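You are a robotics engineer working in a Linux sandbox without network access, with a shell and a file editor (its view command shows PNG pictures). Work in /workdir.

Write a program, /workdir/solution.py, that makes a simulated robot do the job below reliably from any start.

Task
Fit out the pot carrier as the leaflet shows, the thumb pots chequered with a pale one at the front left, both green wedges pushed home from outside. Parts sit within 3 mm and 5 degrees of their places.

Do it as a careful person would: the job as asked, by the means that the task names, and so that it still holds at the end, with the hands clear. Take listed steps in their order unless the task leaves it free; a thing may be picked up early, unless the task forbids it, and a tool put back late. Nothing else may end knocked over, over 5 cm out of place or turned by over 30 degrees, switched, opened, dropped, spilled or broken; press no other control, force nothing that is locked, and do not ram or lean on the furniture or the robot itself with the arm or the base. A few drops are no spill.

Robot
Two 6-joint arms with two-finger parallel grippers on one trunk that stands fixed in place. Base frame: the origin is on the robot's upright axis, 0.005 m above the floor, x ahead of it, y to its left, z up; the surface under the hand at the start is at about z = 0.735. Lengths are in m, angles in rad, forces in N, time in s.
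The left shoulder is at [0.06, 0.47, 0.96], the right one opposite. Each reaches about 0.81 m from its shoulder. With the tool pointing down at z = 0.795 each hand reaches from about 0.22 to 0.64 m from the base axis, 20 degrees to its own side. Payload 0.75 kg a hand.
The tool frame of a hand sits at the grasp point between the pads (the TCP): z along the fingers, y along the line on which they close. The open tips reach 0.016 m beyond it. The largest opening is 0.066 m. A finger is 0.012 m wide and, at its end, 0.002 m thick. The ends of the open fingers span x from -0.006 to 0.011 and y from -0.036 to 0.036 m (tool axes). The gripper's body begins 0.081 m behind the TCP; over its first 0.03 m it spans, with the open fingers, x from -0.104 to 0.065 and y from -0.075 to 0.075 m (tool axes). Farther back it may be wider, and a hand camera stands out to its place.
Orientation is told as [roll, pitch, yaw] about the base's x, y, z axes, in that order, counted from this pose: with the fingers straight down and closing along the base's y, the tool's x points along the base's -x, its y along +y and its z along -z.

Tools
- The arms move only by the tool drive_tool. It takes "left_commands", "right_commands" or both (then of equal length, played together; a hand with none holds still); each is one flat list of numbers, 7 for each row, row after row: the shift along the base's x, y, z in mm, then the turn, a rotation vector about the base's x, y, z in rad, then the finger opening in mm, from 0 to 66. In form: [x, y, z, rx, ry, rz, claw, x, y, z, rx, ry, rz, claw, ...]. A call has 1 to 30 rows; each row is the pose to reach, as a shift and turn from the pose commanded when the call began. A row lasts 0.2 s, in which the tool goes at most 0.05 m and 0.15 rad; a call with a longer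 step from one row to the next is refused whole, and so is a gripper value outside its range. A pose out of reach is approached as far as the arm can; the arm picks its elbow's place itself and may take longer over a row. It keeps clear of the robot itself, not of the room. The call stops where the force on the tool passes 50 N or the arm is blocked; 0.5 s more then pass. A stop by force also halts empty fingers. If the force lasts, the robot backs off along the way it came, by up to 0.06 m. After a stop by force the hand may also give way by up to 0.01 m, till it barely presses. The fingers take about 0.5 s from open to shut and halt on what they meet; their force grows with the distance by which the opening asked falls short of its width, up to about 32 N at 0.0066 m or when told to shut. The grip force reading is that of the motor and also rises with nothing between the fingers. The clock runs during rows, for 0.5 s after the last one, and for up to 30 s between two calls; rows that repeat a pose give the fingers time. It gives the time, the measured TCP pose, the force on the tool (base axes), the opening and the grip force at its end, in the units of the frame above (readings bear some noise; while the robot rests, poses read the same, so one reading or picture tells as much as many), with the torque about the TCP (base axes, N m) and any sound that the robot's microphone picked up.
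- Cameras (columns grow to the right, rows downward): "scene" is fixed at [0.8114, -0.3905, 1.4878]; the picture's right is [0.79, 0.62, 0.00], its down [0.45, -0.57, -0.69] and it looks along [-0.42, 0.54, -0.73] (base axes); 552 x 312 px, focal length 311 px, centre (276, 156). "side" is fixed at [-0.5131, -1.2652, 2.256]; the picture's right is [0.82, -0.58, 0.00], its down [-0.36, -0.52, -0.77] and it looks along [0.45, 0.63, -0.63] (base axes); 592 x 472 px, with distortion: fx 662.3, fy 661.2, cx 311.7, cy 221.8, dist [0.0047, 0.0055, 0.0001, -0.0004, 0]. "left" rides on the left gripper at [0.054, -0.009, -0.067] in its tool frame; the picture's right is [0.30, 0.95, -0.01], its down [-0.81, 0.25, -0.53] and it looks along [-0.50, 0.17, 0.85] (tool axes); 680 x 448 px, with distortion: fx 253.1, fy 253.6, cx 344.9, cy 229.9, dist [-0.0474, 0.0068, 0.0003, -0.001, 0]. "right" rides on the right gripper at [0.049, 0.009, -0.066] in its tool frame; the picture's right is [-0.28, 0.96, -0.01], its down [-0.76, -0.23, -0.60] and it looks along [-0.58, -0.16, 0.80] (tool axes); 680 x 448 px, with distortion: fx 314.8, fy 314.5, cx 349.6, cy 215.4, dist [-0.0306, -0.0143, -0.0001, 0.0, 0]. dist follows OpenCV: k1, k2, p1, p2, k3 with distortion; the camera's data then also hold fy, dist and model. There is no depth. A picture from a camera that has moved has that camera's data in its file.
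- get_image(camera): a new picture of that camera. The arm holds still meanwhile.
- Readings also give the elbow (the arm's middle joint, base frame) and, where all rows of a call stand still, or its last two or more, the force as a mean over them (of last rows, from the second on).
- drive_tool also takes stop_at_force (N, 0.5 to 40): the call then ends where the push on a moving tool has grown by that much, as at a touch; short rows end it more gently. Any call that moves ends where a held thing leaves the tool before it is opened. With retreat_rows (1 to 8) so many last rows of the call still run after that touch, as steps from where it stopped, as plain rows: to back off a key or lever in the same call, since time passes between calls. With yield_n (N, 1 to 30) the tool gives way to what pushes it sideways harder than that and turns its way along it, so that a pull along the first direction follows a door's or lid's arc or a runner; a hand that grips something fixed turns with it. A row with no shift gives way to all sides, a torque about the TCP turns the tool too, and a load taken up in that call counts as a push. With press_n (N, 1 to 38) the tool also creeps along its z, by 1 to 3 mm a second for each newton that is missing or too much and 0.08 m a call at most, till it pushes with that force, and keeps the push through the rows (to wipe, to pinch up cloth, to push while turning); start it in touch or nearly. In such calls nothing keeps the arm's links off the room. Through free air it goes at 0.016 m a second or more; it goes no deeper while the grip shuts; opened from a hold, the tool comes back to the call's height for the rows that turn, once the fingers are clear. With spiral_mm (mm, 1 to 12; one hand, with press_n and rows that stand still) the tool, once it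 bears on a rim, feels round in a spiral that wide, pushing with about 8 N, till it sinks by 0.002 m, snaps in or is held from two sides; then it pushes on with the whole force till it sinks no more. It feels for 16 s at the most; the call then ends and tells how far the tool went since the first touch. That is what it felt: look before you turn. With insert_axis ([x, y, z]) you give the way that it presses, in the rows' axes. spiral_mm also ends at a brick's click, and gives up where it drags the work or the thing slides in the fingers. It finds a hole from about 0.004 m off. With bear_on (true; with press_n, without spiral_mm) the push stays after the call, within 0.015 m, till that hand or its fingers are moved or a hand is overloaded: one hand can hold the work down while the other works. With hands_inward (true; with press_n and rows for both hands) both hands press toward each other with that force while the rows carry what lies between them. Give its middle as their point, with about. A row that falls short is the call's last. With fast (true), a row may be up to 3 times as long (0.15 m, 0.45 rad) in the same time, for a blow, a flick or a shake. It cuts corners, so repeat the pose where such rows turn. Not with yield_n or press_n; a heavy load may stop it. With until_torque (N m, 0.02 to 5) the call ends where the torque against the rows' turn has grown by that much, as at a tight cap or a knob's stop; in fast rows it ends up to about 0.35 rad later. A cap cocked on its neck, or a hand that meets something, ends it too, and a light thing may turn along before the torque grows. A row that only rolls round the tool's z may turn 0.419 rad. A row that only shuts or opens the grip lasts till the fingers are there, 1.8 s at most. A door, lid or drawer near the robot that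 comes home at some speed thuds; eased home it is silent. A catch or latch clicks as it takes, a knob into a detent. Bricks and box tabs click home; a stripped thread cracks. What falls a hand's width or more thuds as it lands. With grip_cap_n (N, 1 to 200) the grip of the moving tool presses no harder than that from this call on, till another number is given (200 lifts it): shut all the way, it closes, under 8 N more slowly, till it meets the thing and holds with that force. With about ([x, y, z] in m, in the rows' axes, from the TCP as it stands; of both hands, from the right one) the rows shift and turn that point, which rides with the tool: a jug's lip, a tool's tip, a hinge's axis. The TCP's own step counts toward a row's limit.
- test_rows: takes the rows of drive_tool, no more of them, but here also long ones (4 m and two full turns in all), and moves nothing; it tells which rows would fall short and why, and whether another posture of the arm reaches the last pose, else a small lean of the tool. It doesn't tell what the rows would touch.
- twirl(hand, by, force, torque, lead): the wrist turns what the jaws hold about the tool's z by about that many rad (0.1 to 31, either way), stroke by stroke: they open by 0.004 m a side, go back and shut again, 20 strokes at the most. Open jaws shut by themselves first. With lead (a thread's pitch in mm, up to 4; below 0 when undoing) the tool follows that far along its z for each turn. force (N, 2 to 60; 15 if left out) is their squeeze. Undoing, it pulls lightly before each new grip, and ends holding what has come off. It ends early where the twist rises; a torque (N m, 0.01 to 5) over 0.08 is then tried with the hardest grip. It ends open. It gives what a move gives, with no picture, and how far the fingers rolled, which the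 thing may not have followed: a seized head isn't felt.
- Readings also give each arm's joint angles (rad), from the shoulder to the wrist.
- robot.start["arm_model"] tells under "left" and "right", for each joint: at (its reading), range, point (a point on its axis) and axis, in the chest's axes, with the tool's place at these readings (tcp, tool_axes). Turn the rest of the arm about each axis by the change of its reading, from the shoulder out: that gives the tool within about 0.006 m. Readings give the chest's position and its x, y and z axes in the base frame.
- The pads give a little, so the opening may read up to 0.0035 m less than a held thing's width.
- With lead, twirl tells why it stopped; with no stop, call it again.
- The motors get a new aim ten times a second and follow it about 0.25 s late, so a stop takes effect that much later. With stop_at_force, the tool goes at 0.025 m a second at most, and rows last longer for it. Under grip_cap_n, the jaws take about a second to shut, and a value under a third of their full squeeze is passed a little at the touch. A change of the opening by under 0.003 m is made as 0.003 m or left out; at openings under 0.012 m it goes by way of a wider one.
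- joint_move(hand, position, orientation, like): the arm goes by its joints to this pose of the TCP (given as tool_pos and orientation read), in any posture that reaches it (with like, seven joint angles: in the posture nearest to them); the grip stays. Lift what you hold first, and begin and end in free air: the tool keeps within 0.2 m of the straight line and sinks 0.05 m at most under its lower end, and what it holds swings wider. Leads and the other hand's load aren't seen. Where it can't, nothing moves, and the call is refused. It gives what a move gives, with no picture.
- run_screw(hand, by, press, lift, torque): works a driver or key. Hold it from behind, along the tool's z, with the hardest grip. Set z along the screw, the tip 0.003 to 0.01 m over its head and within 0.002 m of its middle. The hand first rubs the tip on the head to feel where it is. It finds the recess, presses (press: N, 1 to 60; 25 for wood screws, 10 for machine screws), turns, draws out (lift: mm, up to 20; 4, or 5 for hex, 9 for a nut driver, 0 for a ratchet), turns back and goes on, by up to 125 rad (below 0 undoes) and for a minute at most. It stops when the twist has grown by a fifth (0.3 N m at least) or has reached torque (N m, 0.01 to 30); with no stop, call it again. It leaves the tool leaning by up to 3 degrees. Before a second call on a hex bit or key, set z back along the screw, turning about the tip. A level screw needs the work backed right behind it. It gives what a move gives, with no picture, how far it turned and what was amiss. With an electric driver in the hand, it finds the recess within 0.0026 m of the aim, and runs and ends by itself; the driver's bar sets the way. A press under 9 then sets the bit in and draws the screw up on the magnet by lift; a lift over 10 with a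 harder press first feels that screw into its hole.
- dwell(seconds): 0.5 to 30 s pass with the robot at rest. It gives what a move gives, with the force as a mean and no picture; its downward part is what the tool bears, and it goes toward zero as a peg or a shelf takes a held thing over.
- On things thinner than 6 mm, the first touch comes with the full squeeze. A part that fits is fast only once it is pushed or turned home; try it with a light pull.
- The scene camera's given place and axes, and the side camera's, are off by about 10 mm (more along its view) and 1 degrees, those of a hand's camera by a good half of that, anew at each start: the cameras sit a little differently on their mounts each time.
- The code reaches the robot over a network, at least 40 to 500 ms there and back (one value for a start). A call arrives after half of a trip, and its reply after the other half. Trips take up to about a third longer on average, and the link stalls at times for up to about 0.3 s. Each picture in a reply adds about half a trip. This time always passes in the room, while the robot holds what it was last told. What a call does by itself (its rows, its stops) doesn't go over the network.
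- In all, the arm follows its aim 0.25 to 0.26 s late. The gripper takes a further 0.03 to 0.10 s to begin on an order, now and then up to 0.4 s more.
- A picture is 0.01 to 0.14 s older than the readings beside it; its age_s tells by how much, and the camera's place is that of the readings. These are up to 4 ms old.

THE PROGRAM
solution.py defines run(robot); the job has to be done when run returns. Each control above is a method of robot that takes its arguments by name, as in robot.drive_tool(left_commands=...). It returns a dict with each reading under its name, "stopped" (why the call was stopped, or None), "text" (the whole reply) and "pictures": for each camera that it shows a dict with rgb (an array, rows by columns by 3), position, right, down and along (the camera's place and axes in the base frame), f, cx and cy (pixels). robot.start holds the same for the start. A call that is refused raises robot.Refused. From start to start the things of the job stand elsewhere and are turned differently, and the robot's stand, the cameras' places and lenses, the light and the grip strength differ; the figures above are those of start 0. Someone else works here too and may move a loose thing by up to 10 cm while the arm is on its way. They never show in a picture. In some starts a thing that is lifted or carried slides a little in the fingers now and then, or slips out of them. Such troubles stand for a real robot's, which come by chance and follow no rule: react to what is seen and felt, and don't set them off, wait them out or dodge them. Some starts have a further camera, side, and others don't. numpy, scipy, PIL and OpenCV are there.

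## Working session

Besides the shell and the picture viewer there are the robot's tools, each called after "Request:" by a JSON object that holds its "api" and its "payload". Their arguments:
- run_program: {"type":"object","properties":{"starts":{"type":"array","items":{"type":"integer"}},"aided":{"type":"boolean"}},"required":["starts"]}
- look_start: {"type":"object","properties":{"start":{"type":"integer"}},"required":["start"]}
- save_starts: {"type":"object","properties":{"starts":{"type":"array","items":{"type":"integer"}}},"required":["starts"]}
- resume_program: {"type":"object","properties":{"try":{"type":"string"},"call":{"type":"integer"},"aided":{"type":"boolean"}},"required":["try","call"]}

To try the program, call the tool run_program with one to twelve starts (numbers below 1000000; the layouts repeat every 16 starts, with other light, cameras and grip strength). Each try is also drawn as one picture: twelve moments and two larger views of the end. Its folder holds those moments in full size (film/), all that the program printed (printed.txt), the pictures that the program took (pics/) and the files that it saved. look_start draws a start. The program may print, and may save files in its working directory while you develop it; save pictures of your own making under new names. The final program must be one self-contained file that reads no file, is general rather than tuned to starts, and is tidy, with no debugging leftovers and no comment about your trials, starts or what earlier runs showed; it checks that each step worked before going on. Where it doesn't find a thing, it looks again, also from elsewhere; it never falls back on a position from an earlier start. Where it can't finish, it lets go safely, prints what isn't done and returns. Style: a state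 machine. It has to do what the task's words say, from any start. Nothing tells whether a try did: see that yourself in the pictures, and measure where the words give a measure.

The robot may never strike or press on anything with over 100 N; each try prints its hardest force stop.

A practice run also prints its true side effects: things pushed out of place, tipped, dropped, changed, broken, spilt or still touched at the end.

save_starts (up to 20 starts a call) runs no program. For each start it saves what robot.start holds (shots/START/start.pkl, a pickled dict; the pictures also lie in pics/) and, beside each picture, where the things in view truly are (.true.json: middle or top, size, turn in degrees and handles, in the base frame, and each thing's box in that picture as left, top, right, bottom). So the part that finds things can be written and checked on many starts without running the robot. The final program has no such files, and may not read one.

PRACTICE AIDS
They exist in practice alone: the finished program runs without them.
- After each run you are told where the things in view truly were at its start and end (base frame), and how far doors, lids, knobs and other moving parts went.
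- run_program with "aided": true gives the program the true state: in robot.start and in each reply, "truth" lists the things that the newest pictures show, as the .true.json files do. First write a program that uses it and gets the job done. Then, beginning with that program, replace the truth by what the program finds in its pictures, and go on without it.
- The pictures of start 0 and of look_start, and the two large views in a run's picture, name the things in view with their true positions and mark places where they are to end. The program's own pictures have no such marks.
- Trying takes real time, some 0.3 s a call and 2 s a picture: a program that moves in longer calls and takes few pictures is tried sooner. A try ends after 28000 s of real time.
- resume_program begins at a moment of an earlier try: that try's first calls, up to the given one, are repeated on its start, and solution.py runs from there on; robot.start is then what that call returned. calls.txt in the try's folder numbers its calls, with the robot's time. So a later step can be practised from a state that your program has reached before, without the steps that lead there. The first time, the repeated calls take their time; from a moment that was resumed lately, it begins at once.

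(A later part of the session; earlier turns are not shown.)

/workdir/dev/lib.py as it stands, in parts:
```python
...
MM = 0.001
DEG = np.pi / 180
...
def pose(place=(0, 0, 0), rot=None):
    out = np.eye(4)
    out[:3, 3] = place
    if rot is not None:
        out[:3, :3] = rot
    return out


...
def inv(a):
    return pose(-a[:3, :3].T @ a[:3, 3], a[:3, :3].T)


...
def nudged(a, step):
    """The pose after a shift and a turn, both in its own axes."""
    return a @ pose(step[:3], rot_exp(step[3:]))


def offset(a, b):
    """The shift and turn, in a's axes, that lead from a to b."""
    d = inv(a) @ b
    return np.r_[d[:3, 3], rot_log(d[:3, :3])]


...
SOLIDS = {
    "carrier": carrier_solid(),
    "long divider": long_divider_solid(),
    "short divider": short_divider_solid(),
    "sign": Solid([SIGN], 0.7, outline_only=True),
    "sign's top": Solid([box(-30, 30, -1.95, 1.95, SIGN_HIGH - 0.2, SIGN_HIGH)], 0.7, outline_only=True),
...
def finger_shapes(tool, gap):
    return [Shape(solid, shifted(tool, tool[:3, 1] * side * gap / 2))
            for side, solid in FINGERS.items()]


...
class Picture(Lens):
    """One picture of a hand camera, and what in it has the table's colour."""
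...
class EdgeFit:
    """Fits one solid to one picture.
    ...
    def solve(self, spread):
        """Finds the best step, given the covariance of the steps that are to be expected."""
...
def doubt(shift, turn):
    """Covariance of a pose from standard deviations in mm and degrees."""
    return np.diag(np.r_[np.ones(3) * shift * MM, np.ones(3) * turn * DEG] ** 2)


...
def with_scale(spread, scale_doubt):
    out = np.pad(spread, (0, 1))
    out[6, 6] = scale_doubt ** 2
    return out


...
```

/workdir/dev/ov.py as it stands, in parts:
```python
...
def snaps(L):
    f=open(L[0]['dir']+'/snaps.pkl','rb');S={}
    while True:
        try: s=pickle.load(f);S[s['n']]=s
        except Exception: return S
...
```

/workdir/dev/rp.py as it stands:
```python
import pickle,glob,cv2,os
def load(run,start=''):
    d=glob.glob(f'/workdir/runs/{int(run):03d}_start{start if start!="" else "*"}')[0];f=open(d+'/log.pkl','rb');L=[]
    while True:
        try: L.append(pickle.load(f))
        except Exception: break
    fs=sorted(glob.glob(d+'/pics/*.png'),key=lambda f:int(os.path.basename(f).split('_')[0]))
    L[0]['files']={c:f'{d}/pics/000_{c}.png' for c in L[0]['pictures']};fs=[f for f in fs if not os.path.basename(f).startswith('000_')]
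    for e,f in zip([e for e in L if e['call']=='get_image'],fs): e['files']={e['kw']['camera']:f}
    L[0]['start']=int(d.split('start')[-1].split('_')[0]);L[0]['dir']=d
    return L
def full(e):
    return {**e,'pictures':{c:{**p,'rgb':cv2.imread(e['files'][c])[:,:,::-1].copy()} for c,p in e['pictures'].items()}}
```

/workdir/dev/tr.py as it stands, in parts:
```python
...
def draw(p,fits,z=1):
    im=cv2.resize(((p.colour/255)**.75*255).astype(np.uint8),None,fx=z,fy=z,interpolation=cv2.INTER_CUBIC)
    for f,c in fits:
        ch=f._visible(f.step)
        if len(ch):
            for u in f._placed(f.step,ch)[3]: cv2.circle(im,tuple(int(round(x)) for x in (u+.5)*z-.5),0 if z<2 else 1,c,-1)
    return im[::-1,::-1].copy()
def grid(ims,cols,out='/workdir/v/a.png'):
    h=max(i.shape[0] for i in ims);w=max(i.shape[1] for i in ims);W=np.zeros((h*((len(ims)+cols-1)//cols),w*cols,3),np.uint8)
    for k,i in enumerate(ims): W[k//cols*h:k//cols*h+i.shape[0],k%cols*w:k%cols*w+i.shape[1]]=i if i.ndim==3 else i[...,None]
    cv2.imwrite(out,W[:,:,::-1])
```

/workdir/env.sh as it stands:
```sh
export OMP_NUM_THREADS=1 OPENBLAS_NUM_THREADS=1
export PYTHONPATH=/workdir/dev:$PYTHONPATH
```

Request:
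{"api": "run_program", "payload": {"starts": [65,66,67,69,71,72], "aided": true}}

```text
start 65: the program ran to its end; ended at 1168 s after 667 calls; force stops 0; side effects: none; picture: runs/020_start65/film.png
truly, at the start (base frame, m): pot carrier middle [0.541, 0.16, 0.811], turned -91.0 degrees; long divider middle [0.548, 0.395, 0.755], turned -5.0 degrees; black sign middle [0.389, 0.477, 0.767], turned -95.0 degrees; short divider middle [0.675, 0.356, 0.751], turned -8.0 degrees; short divider middle [0.759, 0.444, 0.751], turned 170.0 degrees; short divider middle [0.645, 0.495, 0.751], turned -77.0 degrees; pale thumb pot middle [0.542, -0.193, 0.769], turned -88.0 degrees; dark thumb pot middle [0.338, -0.078, 0.769], turned -103.0 degrees; dark thumb pot middle [0.472, -0.163, 0.769], turned -90.0 degrees; pale thumb pot middle [0.476, -0.069, 0.769], turned -109.0 degrees; pale thumb pot middle [0.528, -0.017, 0.769], turned -1.0 degrees; dark thumb pot middle [0.393, 0.0, 0.769], turned 68.0 degrees; dark thumb pot middle [0.591, -0.088, 0.769], turned -96.0 degrees; pale thumb pot middle [0.641, -0.003, 0.769], turned -86.0 degrees; carrier handle middle [0.429, 0.205, 0.742], turned -92.0 degrees; locking wedge middle [0.516, 0.352, 0.741], turned -83.0 degrees
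truly, at the end (base frame, m): pot carrier middle [0.54, 0.159, 0.811], turned -91.0 degrees; long divider middle [0.544, 0.159, 0.759], turned -91.0 degrees; black sign middle [0.364, 0.409, 0.746], turned 138.0 degrees; short divider middle [0.673, 0.34, 0.74], turned 8.0 degrees; short divider middle [0.759, 0.444, 0.751], turned 170.0 degrees; short divider middle [0.545, 0.158, 0.759], turned -1.0 degrees; pale thumb pot middle [0.517, 0.247, 0.777], turned 89.0 degrees; dark thumb pot middle [0.424, -0.196, 0.755], turned -2.0 degrees; dark thumb pot middle [0.472, -0.205, 0.754], turned -92.0 degrees; pale thumb pot middle [0.571, -0.164, 0.754], turned 86.0 degrees; pale thumb pot middle [0.575, 0.188, 0.777], turned 89.0 degrees; dark thumb pot middle [0.576, 0.247, 0.777], turned -91.0 degrees; dark thumb pot middle [0.591, -0.088, 0.769], turned -96.0 degrees; pale thumb pot middle [0.641, -0.003, 0.769], turned -86.0 degrees; carrier handle middle [0.544, 0.16, 0.861], turned 89.0 degrees; locking wedge middle [0.516, 0.352, 0.741], turned -83.0 degrees
carry: dropped
recover: the long divider is not in the fingers
carry: dropped
recover: the short divider is not in the fingers
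carry: dropped
recover: the sign is not in the fingers
There is no way left to fit the sign.
skip sign
carry: dropped
recover: the pot is not in the fingers
carry: dropped
recover: the pot is not in the fingers
carry: dropped
recover: the pot is not in the fingers
carry: dropped
recover: the handle is not in the fingers
carry: dropped
recover: the wedge is not in the fingers
The pot carrier is fitted out.
calls 667 wall 1180 robot 1012 cpu 144

start 66: the program ran to its end; ended at 1376 s after 649 calls; force stops 0; side effects: kit moss tipped; kit moss was pushed out of place; carrier sign was dropped, not set down; picture: runs/020_start66/film.png
truly, at the start (base frame, m): pot carrier middle [0.471, 0.221, 0.825], turned -118.0 degrees; long divider middle [0.45, 0.425, 0.767], turned -7.0 degrees; black sign middle [0.294, 0.512, 0.78], turned -97.0 degrees; short divider middle [0.393, 0.476, 0.766], turned 176.0 degrees; short divider middle [0.615, 0.488, 0.763], turned -145.0 degrees; short divider middle [0.381, 0.587, 0.763], turned 114.0 degrees; pale thumb pot middle [0.554, -0.124, 0.782], turned -104.0 degrees; dark thumb pot middle [0.244, -0.094, 0.782], turned -140.0 degrees; dark thumb pot middle [0.347, -0.032, 0.782], turned -96.0 degrees; pale thumb pot middle [0.327, -0.11, 0.782], turned 168.0 degrees; pale thumb pot middle [0.409, -0.037, 0.782], turned -98.0 degrees; dark thumb pot middle [0.351, 0.036, 0.782], turned -110.0 degrees; dark thumb pot middle [0.246, 0.006, 0.782], turned -74.0 degrees; pale thumb pot middle [0.517, 0.051, 0.782], turned -83.0 degrees; carrier handle middle [0.325, 0.226, 0.754], turned -99.0 degrees; locking wedge middle [0.267, 0.285, 0.753], turned -94.0 degrees
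truly, at the end (base frame, m): pot carrier middle [0.469, 0.223, 0.825], turned -118.0 degrees; long divider middle [0.473, 0.22, 0.771], turned -118.0 degrees; black sign middle [0.291, 0.516, 0.786], turned -95.0 degrees; short divider middle [0.393, 0.476, 0.766], turned 176.0 degrees; short divider middle [0.473, 0.221, 0.771], turned 153.0 degrees; short divider middle [0.381, 0.587, 0.763], turned 114.0 degrees; pale thumb pot middle [0.514, 0.232, 0.79], turned 62.0 degrees; dark thumb pot middle [0.244, -0.094, 0.782], turned -140.0 degrees; dark thumb pot middle [0.278, 0.031, 0.774], turned -168.0 degrees; pale thumb pot middle [0.517, -0.146, 0.767], turned -168.0 degrees; pale thumb pot middle [0.466, -0.192, 0.767], turned 151.0 degrees; dark thumb pot middle [0.359, 0.091, 0.766], turned -97.0 degrees; dark thumb pot middle [0.241, 0.008, 0.782], turned -60.0 degrees; pale thumb pot middle [0.489, 0.315, 0.79], turned 61.0 degrees; carrier handle middle [0.325, 0.226, 0.754], turned -99.0 degrees; locking wedge middle [0.267, 0.285, 0.753], turned -94.0 degrees
carry: dropped
recover: the long divider is not in the fingers
carry: dropped
recover: the short divider is not in the fingers
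carry: dropped
recover: the sign is not in the fingers
grip: the sign has moved
grip: the sign has moved
grip: the sign has moved
grip: the sign has moved
grip: the sign has moved
grip: the sign has moved
grip: the sign has moved
skip sign
carry: dropped
recover: the pot is not in the fingers
carry: dropped
recover: the pot is not in the fingers
carry: dropped
recover: the pot is not in the fingers
A part is nowhere to be seen.
Not done: dark pot 1 at the back, handle, left wedge
calls 649 wall 1340 robot 1094 cpu 236

start 67: the program ran to its end; ended at 1021 s after 564 calls; force stops 0; side effects: carrier rib was dropped, not set down; picture: runs/020_start67/film.png
truly, at the start (base frame, m): pot carrier middle [0.5, 0.206, 0.815], turned 77.0 degrees; long divider middle [0.456, 0.4, 0.756], turned -7.0 degrees; black sign middle [0.3, 0.487, 0.769], turned -97.0 degrees; short divider middle [0.461, 0.445, 0.756], turned -7.0 degrees; short divider middle [0.532, 0.526, 0.752], turned -95.0 degrees; short divider middle [0.348, 0.59, 0.752], turned 60.0 degrees; pale thumb pot middle [0.278, -0.003, 0.771], turned -102.0 degrees; dark thumb pot middle [0.242, -0.129, 0.771], turned -70.0 degrees; dark thumb pot middle [0.354, -0.117, 0.771], turned 132.0 degrees; pale thumb pot middle [0.52, -0.094, 0.771], turned -116.0 degrees; pale thumb pot middle [0.416, 0.02, 0.771], turned -85.0 degrees; dark thumb pot middle [0.438, -0.108, 0.771], turned -112.0 degrees; dark thumb pot middle [0.354, -0.018, 0.771], turned -102.0 degrees; pale thumb pot middle [0.515, -0.178, 0.771], turned -109.0 degrees; carrier handle middle [0.356, 0.206, 0.743], turned -107.0 degrees; locking wedge middle [0.289, 0.331, 0.741], turned -84.0 degrees
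truly, at the end (base frame, m): pot carrier middle [0.498, 0.205, 0.815], turned 79.0 degrees; long divider middle [0.386, -0.055, 0.741], turned 23.0 degrees; black sign middle [0.416, 0.321, 0.739], turned 79.0 degrees; short divider middle [0.494, 0.206, 0.76], turned -11.0 degrees; short divider middle [0.532, 0.528, 0.752], turned -94.0 degrees; short divider middle [0.348, 0.59, 0.752], turned 60.0 degrees; pale thumb pot middle [0.507, 0.109, 0.779], turned -101.0 degrees; dark thumb pot middle [0.446, 0.122, 0.779], turned -101.0 degrees; dark thumb pot middle [0.378, -0.16, 0.755], turned 110.0 degrees; pale thumb pot middle [0.52, -0.094, 0.771], turned -116.0 degrees; pale thumb pot middle [0.458, 0.182, 0.779], turned -101.0 degrees; dark thumb pot middle [0.438, -0.108, 0.771], turned -112.0 degrees; dark thumb pot middle [0.347, -0.077, 0.763], turned -90.0 degrees; pale thumb pot middle [0.515, -0.178, 0.771], turned -109.0 degrees; carrier handle middle [0.493, 0.206, 0.867], turned 79.0 degrees; locking wedge middle [0.468, 0.075, 0.878], turned 79.0 degrees
carry: dropped
recover: the long divider is not in the fingers
grip: the long divider has moved
grip: the long divider has moved
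grip: the long divider has moved
grip: the long divider has moved
grip: the long divider has moved
skip long divider
carry: dropped
recover: the short divider is not in the fingers
carry: dropped
recover: the sign is not in the fingers
There is no way left to fit the sign.
skip sign
carry: dropped
recover: the pot is not in the fingers
carry: dropped
recover: the pot is not in the fingers
carry: dropped
recover: the pot is not in the fingers
carry: dropped
recover: the handle is not in the fingers
carry: dropped
recover: the wedge is not in the fingers
The pot carrier is fitted out.
calls 564 wall 1054 robot 854 cpu 172

start 69: the program ran to its end; ended at 1581 s after 930 calls; force stops 0; side effects: none; picture: runs/020_start69/film.png
truly, at the start (base frame, m): pot carrier middle [0.515, 0.149, 0.824], turned -98.0 degrees; long divider middle [0.512, 0.335, 0.765], turned -6.0 degrees; black sign middle [0.355, 0.418, 0.778], turned -96.0 degrees; short divider middle [0.609, 0.156, 0.761], turned -98.0 degrees; short divider middle [0.698, 0.359, 0.761], turned -115.0 degrees; short divider middle [0.546, 0.512, 0.761], turned 166.0 degrees; pale thumb pot middle [0.324, -0.107, 0.78], turned -98.0 degrees; dark thumb pot middle [0.572, -0.104, 0.78], turned -74.0 degrees; dark thumb pot middle [0.388, -0.175, 0.78], turned 62.0 degrees; pale thumb pot middle [0.401, -0.092, 0.78], turned -103.0 degrees; pale thumb pot middle [0.498, -0.059, 0.78], turned -127.0 degrees; dark thumb pot middle [0.504, -0.19, 0.78], turned -83.0 degrees; dark thumb pot middle [0.581, -0.208, 0.78], turned -123.0 degrees; pale thumb pot middle [0.398, -0.268, 0.78], turned -107.0 degrees; carrier handle middle [0.403, 0.132, 0.752], turned -95.0 degrees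; locking wedge middle [0.319, 0.183, 0.75], turned -106.0 degrees
truly, at the end (base frame, m): pot carrier middle [0.515, 0.144, 0.824], turned -98.0 degrees; long divider middle [0.52, 0.143, 0.769], turned 82.0 degrees; black sign middle [0.45, 0.154, 0.782], turned 82.0 degrees; short divider middle [0.609, 0.156, 0.761], turned -98.0 degrees; short divider middle [0.698, 0.359, 0.761], turned -115.0 degrees; short divider middle [0.52, 0.143, 0.769], turned 172.0 degrees; pale thumb pot middle [0.301, -0.187, 0.765], turned 44.0 degrees; dark thumb pot middle [0.572, -0.104, 0.78], turned -74.0 degrees; dark thumb pot middle [0.564, 0.232, 0.788], turned -98.0 degrees; pale thumb pot middle [0.501, 0.238, 0.788], turned 83.0 degrees; pale thumb pot middle [0.555, 0.17, 0.788], turned -98.0 degrees; dark thumb pot middle [0.364, -0.082, 0.765], turned -90.0 degrees; dark thumb pot middle [0.581, -0.208, 0.78], turned -123.0 degrees; pale thumb pot middle [0.448, -0.081, 0.764], turned -168.0 degrees; carrier handle middle [0.519, 0.144, 0.877], turned 82.0 degrees; locking wedge middle [0.316, 0.176, 0.75], turned -102.0 degrees
carry: dropped
recover: the long divider is not in the fingers
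grip: the fingers don't get round the long divider
carry: dropped
recover: the short divider is not in the fingers
carry: dropped
recover: the sign is not in the fingers
enter: the sign won't go in
enter: the sign won't go in
carry: dropped
recover: the pot is not in the fingers
carry: the pot has slid in the fingers
carry: dropped
recover: the pot is not in the fingers
carry: dropped
recover: the pot is not in the fingers
carry: dropped
recover: the handle is not in the fingers
carry: dropped
recover: the wedge is not in the fingers
The pot carrier is fitted out.
calls 930 wall 1728 robot 1543 cpu 161

start 71: the program ran to its end; ended at 1248 s after 657 calls; force stops 0; side effects: none; picture: runs/020_start71/film.png
truly, at the start (base frame, m): pot carrier middle [0.48, 0.163, 0.818], turned -91.0 degrees; long divider middle [0.49, 0.371, 0.764], turned -4.0 degrees; black sign middle [0.33, 0.449, 0.775], turned -94.0 degrees; short divider middle [0.411, 0.469, 0.76], turned 93.0 degrees; short divider middle [0.357, 0.508, 0.76], turned -72.0 degrees; short divider middle [0.61, 0.336, 0.76], turned 15.0 degrees; pale thumb pot middle [0.526, -0.174, 0.777], turned -100.0 degrees; dark thumb pot middle [0.376, -0.027, 0.777], turned -72.0 degrees; dark thumb pot middle [0.308, -0.04, 0.777], turned -89.0 degrees; pale thumb pot middle [0.451, -0.021, 0.777], turned -5.0 degrees; pale thumb pot middle [0.448, -0.133, 0.777], turned -120.0 degrees; dark thumb pot middle [0.513, -0.003, 0.777], turned -82.0 degrees; dark thumb pot middle [0.313, -0.106, 0.777], turned 127.0 degrees; pale thumb pot middle [0.548, -0.08, 0.777], turned -118.0 degrees; carrier handle middle [0.381, 0.173, 0.751], turned -93.0 degrees; locking wedge middle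 [0.323, 0.165, 0.75], turned -93.0 degrees
truly, at the end (base frame, m): pot carrier middle [0.481, 0.162, 0.818], turned -91.0 degrees; long divider middle [0.486, 0.162, 0.767], turned -91.0 degrees; black sign middle [0.374, 0.471, 0.755], turned -80.0 degrees; short divider middle [0.436, 0.471, 0.749], turned 89.0 degrees; short divider middle [0.372, 0.513, 0.749], turned -70.0 degrees; short divider middle [0.486, 0.162, 0.767], turned -1.0 degrees; pale thumb pot middle [0.308, 0.033, 0.769], turned 150.0 degrees; dark thumb pot middle [0.376, -0.027, 0.777], turned -72.0 degrees; dark thumb pot middle [0.308, -0.04, 0.777], turned -89.0 degrees; pale thumb pot middle [0.499, -0.067, 0.764], turned 8.0 degrees; pale thumb pot middle [0.457, 0.249, 0.785], turned -91.0 degrees; dark thumb pot middle [0.567, 0.008, 0.764], turned -72.0 degrees; dark thumb pot middle [0.515, 0.248, 0.785], turned -90.0 degrees; pale thumb pot middle [0.515, 0.191, 0.785], turned -91.0 degrees; carrier handle middle [0.337, 0.129, 0.769], turned -23.0 degrees; locking wedge middle [0.323, 0.165, 0.75], turned -93.0 degrees
carry: dropped
recover: the long divider is not in the fingers
grip: the fingers don't get round the long divider
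carry: dropped
recover: the short divider is not in the fingers
carry: dropped
recover: the sign is not in the fingers
grip: the sign has moved
grip: the sign has moved
grip: the sign has moved
grip: the sign has moved
skip sign
carry: dropped
recover: the pot is not in the fingers
carry: dropped
recover: the pot is not in the fingers
grip: the fingers don't get round the pot
carry: dropped
recover: the pot is not in the fingers
carry: dropped
recover: the handle is not in the fingers
skip handle
Not done: left wedge
calls 657 wall 1161 robot 969 cpu 165

start 72: the program ran to its end; ended at 1869 s after 995 calls; force stops 0; side effects: thumb pot was dropped, not set down; picture: runs/020_start72/film.png
truly, at the start (base frame, m): pot carrier middle [0.469, 0.159, 0.818], turned -103.0 degrees; long divider middle [0.439, 0.376, 0.761], turned -1.0 degrees; black sign middle [0.275, 0.447, 0.773], turned -91.0 degrees; short divider middle [0.297, 0.511, 0.757], turned -79.0 degrees; short divider middle [0.581, 0.536, 0.757], turned 153.0 degrees; short divider middle [0.559, 0.459, 0.757], turned 91.0 degrees; pale thumb pot middle [0.311, -0.073, 0.776], turned 138.0 degrees; dark thumb pot middle [0.627, -0.067, 0.776], turned -65.0 degrees; dark thumb pot middle [0.378, -0.032, 0.776], turned -77.0 degrees; pale thumb pot middle [0.46, -0.138, 0.776], turned 109.0 degrees; pale thumb pot middle [0.461, -0.05, 0.776], turned -115.0 degrees; dark thumb pot middle [0.394, -0.147, 0.776], turned -89.0 degrees; dark thumb pot middle [0.558, -0.171, 0.776], turned 4.0 degrees; pale thumb pot middle [0.274, -0.139, 0.776], turned -104.0 degrees; carrier handle middle [0.364, 0.185, 0.748], turned -104.0 degrees; locking wedge middle [0.303, 0.294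, 0.747], turned 153.0 degrees
truly, at the end (base frame, m): pot carrier middle [0.468, 0.148, 0.818], turned -102.0 degrees; long divider middle [0.394, -0.089, 0.746], turned -100.0 degrees; black sign middle [0.405, 0.162, 0.777], turned 78.0 degrees; short divider middle [0.297, 0.511, 0.757], turned -79.0 degrees; short divider middle [0.581, 0.536, 0.757], turned 153.0 degrees; short divider middle [0.472, 0.147, 0.765], turned -12.0 degrees; pale thumb pot middle [0.268, -0.044, 0.76], turned 106.0 degrees; dark thumb pot middle [0.627, -0.067, 0.776], turned -65.0 degrees; dark thumb pot middle [0.453, -0.029, 0.761], turned -101.0 degrees; pale thumb pot middle [0.462, 0.241, 0.783], turned -102.0 degrees; pale thumb pot middle [0.507, 0.171, 0.783], turned 78.0 degrees; dark thumb pot middle [0.315, -0.019, 0.76], turned -107.0 degrees; dark thumb pot middle [0.521, 0.23, 0.783], turned -102.0 degrees; pale thumb pot middle [0.411, -0.175, 0.766], turned -96.0 degrees; carrier handle middle [0.471, 0.147, 0.87], turned 78.0 degrees; locking wedge middle [0.303, 0.294, 0.747], turned 153.0 degrees
carry: dropped
recover: the long divider is not in the fingers
grip: the long divider has moved
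grip: the long divider has moved
grip: the long divider has moved
grip: the long divider has moved
grip: the long divider has moved
grip: the long divider has moved
skip long divider
carry: dropped
recover: the short divider is not in the fingers
carry: dropped
recover: the sign is not in the fingers
enter: the sign won't go in
enter: the sign won't go in
approach: the pot is no longer where it was
carry: dropped
recover: the pot is not in the fingers
carry: dropped
recover: the pot is not in the fingers
set_down: the pot has slid in the fingers
set_down: the pot has slid in the fingers
carry: dropped
recover: the pot is not in the fingers
set_down: the pot has slid in the fingers
set_down: the pot has slid in the fingers
carry: dropped
recover: the handle is not in the fingers
carry: dropped
recover: the wedge is not in the fingers
The pot carrier is fitted out.
calls 995 wall 2017 robot 1828 cpu 180
```

```bash
cd /workdir && . env.sh; for s in 65 66 67 69 71 72; do echo "== $s: $(grep -c HAND_OVER runs/020_start$s/trace.txt) handovers"; grep -E "NOTE drop|HAND_OVER|NOTE skip" runs/020_start$s/trace.txt | awk '{printf "%s %s %s; ", $1, ($2=="NOTE"?$3:"HO"), ($2=="NOTE"?$4:"")}'; echo; done; sed -n '/NOTE drop long/,/NOTE skip/p' runs/020_start72/trace.txt | cut -c1-150 | head -60
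```

```text
== 65: 1 handovers
35 drop long; 56 HO ; 196 drop short; 270 drop sign; 281 skip sign; 318 drop pot; 381 drop pot; 455 drop pot; 546 drop handle; 608 drop wedge; 
== 66: 5 handovers
34 drop long; 145 drop short; 248 drop sign; 313 HO ; 324 HO ; 334 HO ; 344 HO ; 353 HO ; 365 skip sign; 382 drop pot; 437 drop pot; 537 drop pot; 
== 67: 5 handovers
34 drop long; 105 HO ; 119 HO ; 130 HO ; 139 HO ; 148 HO ; 162 skip long; 173 drop short; 235 drop sign; 245 skip sign; 256 drop pot; 330 drop pot; 374 drop pot; 423 drop handle; 509 drop wedge; 
== 69: 2 handovers
34 drop long; 170 drop short; 228 drop sign; 249 HO ; 461 HO ; 526 drop pot; 624 drop pot; 722 drop pot; 810 drop handle; 875 drop wedge; 
== 71: 1 handovers
35 drop long; 66 HO ; 144 drop short; 212 drop sign; 249 skip sign; 261 drop pot; 357 drop pot; 483 drop pot; 552 drop handle; 656 skip handle; 
== 72: 8 handovers
33 drop long; 62 HO ; 71 HO ; 80 HO ; 90 HO ; 99 HO ; 111 skip long; 133 drop short; 213 drop sign; 235 HO ; 429 HO ; 513 drop pot; 589 drop pot; 615 HO ; 744 drop pot; 851 drop handle; 917 drop wedge; 
33 NOTE drop long divider [0.455 0.342 0.924]
35 TROUBLE dropped
35 RECOVER cpu 22
35 TROUBLE the long divider is not in the fingers
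35 RECOVER cpu 22
35 CHOOSE cpu 22
35 SEARCH cpu 22
37   look l 
39   look l 
41   look l 
43   look l 
43 CHOOSE cpu 29
43 PICK long divider -> long divider left at [0.483 0.348 0.757] x 41 tilt 90 slack 0 open 55 cpu 30
45   look l lo90/420 tool[35.0 -24.7 -160.7 | 0.5 -1.5 6.6]
47 GRIP cpu 30
48   look l lo76/420 tool[5.7 2.0 -31.0 | 0.7 0.2 -3.7]
50   look l lo!53/420 tool[-2.1 0.0 -0.2 | -0.2 -0.2 -4.4]
50 TROUBLE the long divider has moved
50 RECOVER cpu 31
51 CHOOSE cpu 31
51 PICK long divider -> long divider left at [0.483 0.348 0.758] x 19 tilt 90 slack 0 open 55 cpu 32
53   look l lo87/390 tool[-19.9 28.5 -165.0 | -0.5 0.8 -0.3]
54 GRIP cpu 32
55   look l lo76/420 tool[-2.0 0.6 -37.7 | 1.4 -0.3 -0.2]
57   look l lo67/420 tool[2.5 -1.6 -4.4 | 1.2 0.5 0.1]
59   look l lo63/420 tool[1.8 0.3 -0.7 | 0.0 0.4 -0.0]
60 LIFT cpu 33
62   look l lo67/420 [201.8 31.2 32.8 | 68.9 48.6 68.5] in[-2.3 0.0 0.8 | -0.2 -1.5 -0.7] gap 28.3
62 CARRY cpu 33
62 HAND_OVER cpu 33
64   look l lo74/420 [-262.2 35.9 259.3 | -14.0 4.2 13.2] in[-2.4 -0.0 1.0 | -0.5 -1.6 -0.6] gap 28.3
67    moved lo [-0.1 -0.4  0. ] [-0.5  0.   0.2]
67   look r lol73/420,r60/420 [-261.9 35.2 258.3 | -14.3 3.9 13.4]
68 GRIP cpu 34
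69   look r lo!56/420 tool[-8.1 1.4 -28.2 | -0.3 0.1 -0.8]
69 TROUBLE the long divider has moved
69 RECOVER cpu 34
71   look l lo77/420 [-262.9 35.3 259.9 | -14.8 4.3 13.3] in[-2.4 -0.0 1.2 | -1.2 -1.4 -0.5] gap 28.3 car 472.9 156.0 -103.0
71 CARRY cpu 34
71 HAND_OVER cpu 34
73   look l lo61/420 [-259.6 81.1 257.6 | 52.7 -15.4 -26.0] in[-2.4 -0.0 1.1 | -1.3 -1.4 -0.5] gap 28.3
76    moved lo [ 0.2  0.3 -0. ] [-0.2 -0.   0. ]
76   look r lol66/420,r61/420 [-259.0 81.6 258.3 | 52.5 -15.4 -26.0]
77 GRIP cpu 35
78   look r lo!55/420 tool[-7.6 1.1 -28.9 | 0.1 0.2 0.1]
78 TROUBLE the long divider has moved
78 RECOVER cpu 36
80   look l lo66/420 [-258.9 81.7 259.5 | 52.4 -15.3 -26.1] in[-2.3 -0.1 0.7 | -1.6 -1.3 -0.4] gap 28.3 car 472.9 156.0 -103.0
80 CARRY cpu 36
80 HAND_OVER cpu 36
82   look l lo74/420 [-201.8 93.7 182.3 | 20.3 -14.7 18.3] in[-2.3 -0.1 0.8 | -1.8 -1.3 -0.4] gap 28.3
85   look r lor57/420,l75/420 [-201.2 93.8 181.8 | 20.0 -14.8 18.3]
86 GRIP cpu 37
87   look r lo!51/420 tool[-10.1 -1.4 -21.2 | -0.3 0.8 0.1]
87 TROUBLE the long divider has moved
87 RECOVER cpu 37
90    moved lo [-0.1 -0.3 -0.1] [-0.3 -0.2  0.3]
90   look l ca89/420 lo73/420 [-199.7 93.9 207.8 | 19.7 -15.5 18.4] in[-2.4 -0.1 1.1 | -2.3 -1.0 -0.1] gap 28.3 car 472.7 155.8 -103.0
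90 CARRY cpu 37
90 HAND_OVER cpu 37
```

```bash
cd /workdir/dev && . ../env.sh && python3 ov.py 20 72 48,50,69,78 0.9 2
```

```text
(no output)
```

View /workdir/v/a.png

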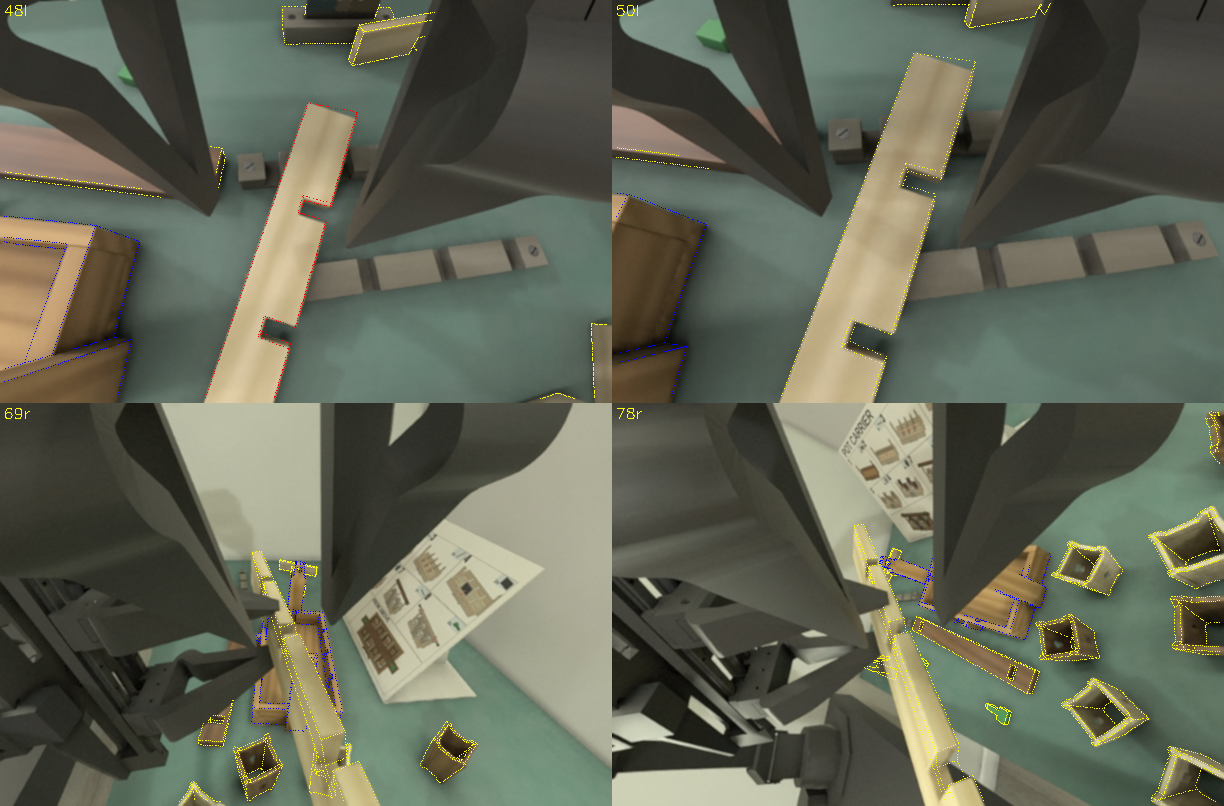

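```bash
cd /workdir/dev && . ../env.sh && python3 - <<'E'
from ov import *
for st in (65,66,67,69,71,72):
    L=rp.load(20,st);S=snaps(L)
    sz={t['name']:t['size'] for e in L[:30] for t in e.get('truth',[])}
    print(st,'true %.4f %.4f'%(sz['carrier handle'][0]/.3352,sz['long divider'][0]/.2464),sz['long divider'],[round(S[n]['scale'],4) for n in list(S)[10:60:8]])
E
python3 ov.py 20 72 50,59 2 2 long; python3 - <<'E'
import cv2
from ov import *
L=rp.load(20,72);S=snaps(L);ims=[]
for n in (50,62):
    e=[e for e in L if e['n']==n][0];p=Picture(rp.full(e)['pictures'][e['kw']['camera']]);s=S[n]
    T=[T for k,T,_ in s['bodies'] if k=='long divider'][0];fi=[(x,0) for H,g in s['hands'].values() for x in finger_shapes(inv(s['camera'])@H,g)]
    f=EdgeFit(p,SOLIDS['long divider'],inv(s['camera'])@T,s['scale'],fi).solve(with_scale(doubt(2,3),.001));print(n,f.share,(f.step*1000).round(1))
    ims.append(draw(p,[(f,(255,0,0))],2)[:,350:950])
grid(ims,2)
E
```

```text
65 true 0.9547 0.9537 [0.235, 0.008, 0.029] [np.float64(0.9527), np.float64(0.9531), np.float64(0.9534), np.float64(0.9532), np.float64(0.953), np.float64(0.9531), np.float64(0.953)]
66 true 0.9845 0.9821 [0.242, 0.008, 0.029] [np.float64(0.9835), np.float64(0.9832), np.float64(0.9824), np.float64(0.9824), np.float64(0.9824), np.float64(0.9824), np.float64(0.9823)]
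67 true 0.9964 0.9943 [0.245, 0.008, 0.03] [np.float64(0.9944), np.float64(0.9948), np.float64(0.9941), np.float64(0.9939), np.float64(0.9935), np.float64(0.9939), np.float64(0.994)]
69 true 1.0024 0.9984 [0.246, 0.008, 0.03] [np.float64(0.9983), np.float64(0.9987), np.float64(0.9988), np.float64(0.9986), np.float64(0.9987), np.float64(0.9986), np.float64(0.9986)]
71 true 0.9278 0.9253 [0.228, 0.007, 0.028] [np.float64(0.9264), np.float64(0.9266), np.float64(0.9264), np.float64(0.9263), np.float64(0.9263), np.float64(0.9262), np.float64(0.9261)]
72 true 0.9755 0.9740 [0.24, 0.008, 0.029] [np.float64(0.9738), np.float64(0.9737), np.float64(0.9738), np.float64(0.9734), np.float64(0.9737), np.float64(0.9738), np.float64(0.9737)]
50 0.7986965334884534 [ -0.6   2.    0.2 192.9   0.5  -6.    0. ]
62 0.7517828600046276 [  0.2  -1.1  -0.2 -79.5   0.8   1.2  -0. ]
```

View /workdir/v/a.png

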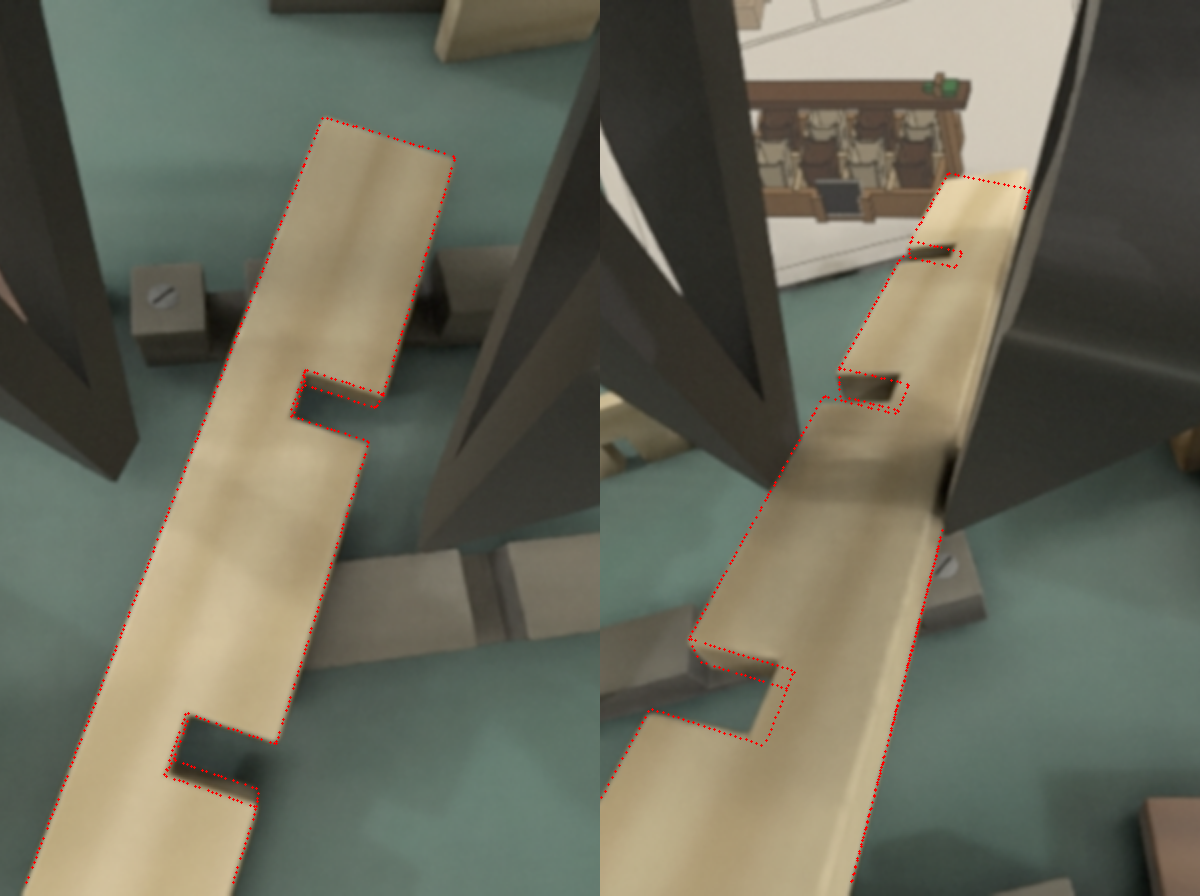

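```bash
cd /workdir/dev && . ../env.sh && cat > t_best.py <<'E'
# t_best.py run start kind n,n,..: best fit from many random starts vs the believed pose
from ov import *
L=rp.load(sys.argv[1],sys.argv[2]);S=snaps(L);ims=[];kind=sys.argv[3];r=np.random.default_rng(0)
for n in map(int,sys.argv[4].split(',')):
    e=[e for e in L if e['n']==n][0];p=Picture(rp.full(e)['pictures'][e['kw']['camera']]);s=S[n]
    T=min([T for k,T,_ in s['bodies'] if k==kind],key=lambda T:np.linalg.norm((T-s['camera'])[:3,3]));fi=[(x,0) for H,g in s['hands'].values() for x in finger_shapes(inv(s['camera'])@H,g)]
    M=pose(SOLIDS[kind].middle);F=[]
    for k in range(25):
        T2=nudged(T@M,r.normal(size=6)*(.002,.002,.002,.15,.03,.03)*(k>0))@inv(M)
        f=EdgeFit(p,SOLIDS[kind],inv(s['camera'])@T2,s['scale'],fi).solve(with_scale(doubt(1.5,3),.0005));F.append((f.share+f.snug,f,offset(T@M,nudged(T2,f.step[:6])@M)))
    _,f,o=max(F,key=lambda x:x[0]);print(n,'first %.2f best %.2f snug %.2f'%(F[0][1].share,f.share,f.snug),(o[:3]/MM).round(1),(o[3:]/DEG).round(1),[(t['centre'],t.get('tilt')) for t in e['truth'] if kind.split()[0] in t['name']][:1])
    im=draw(p,[(f,(255,0,0))],1.3);ims.append(im[:,200:680])
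grid(ims,3)
E
python3 t_best.py 20 72 "long divider" 48,50,62,64,69,78
```

```text
48 first 0.82 best 0.97 snug 0.86 [-0.6 -0.7 -0.5] [13.3  0.  -0.5] [([0.49, 0.363, 0.76], 93)]
50 first 0.74 best 0.98 snug 0.87 [-0.7 -1.2 -0.2] [14.7  0.  -0.2] [([0.49, 0.363, 0.76], 93)]
62 first 0.75 best 0.92 snug 0.73 [ 0.2  2.6 -0. ] [14.4  0.1  0.1] [([0.488, 0.361, 0.798], 92)]
64 first 0.74 best 0.96 snug 0.84 [-0.1  2.   0.3] [14.4  0.1 -0. ] [([0.378, -0.089, 1.023], 6)]
69 first 0.74 best 0.90 snug 0.79 [-0.7  3.6  1.9] [14.4  0.3  0.1] [([0.377, -0.089, 1.023], 6)]
78 first 0.68 best 0.81 snug 0.59 [ 0.1  3.6 -0.5] [15.  -0.3  0.1] [([0.336, -0.075, 1.025], 69)]
```

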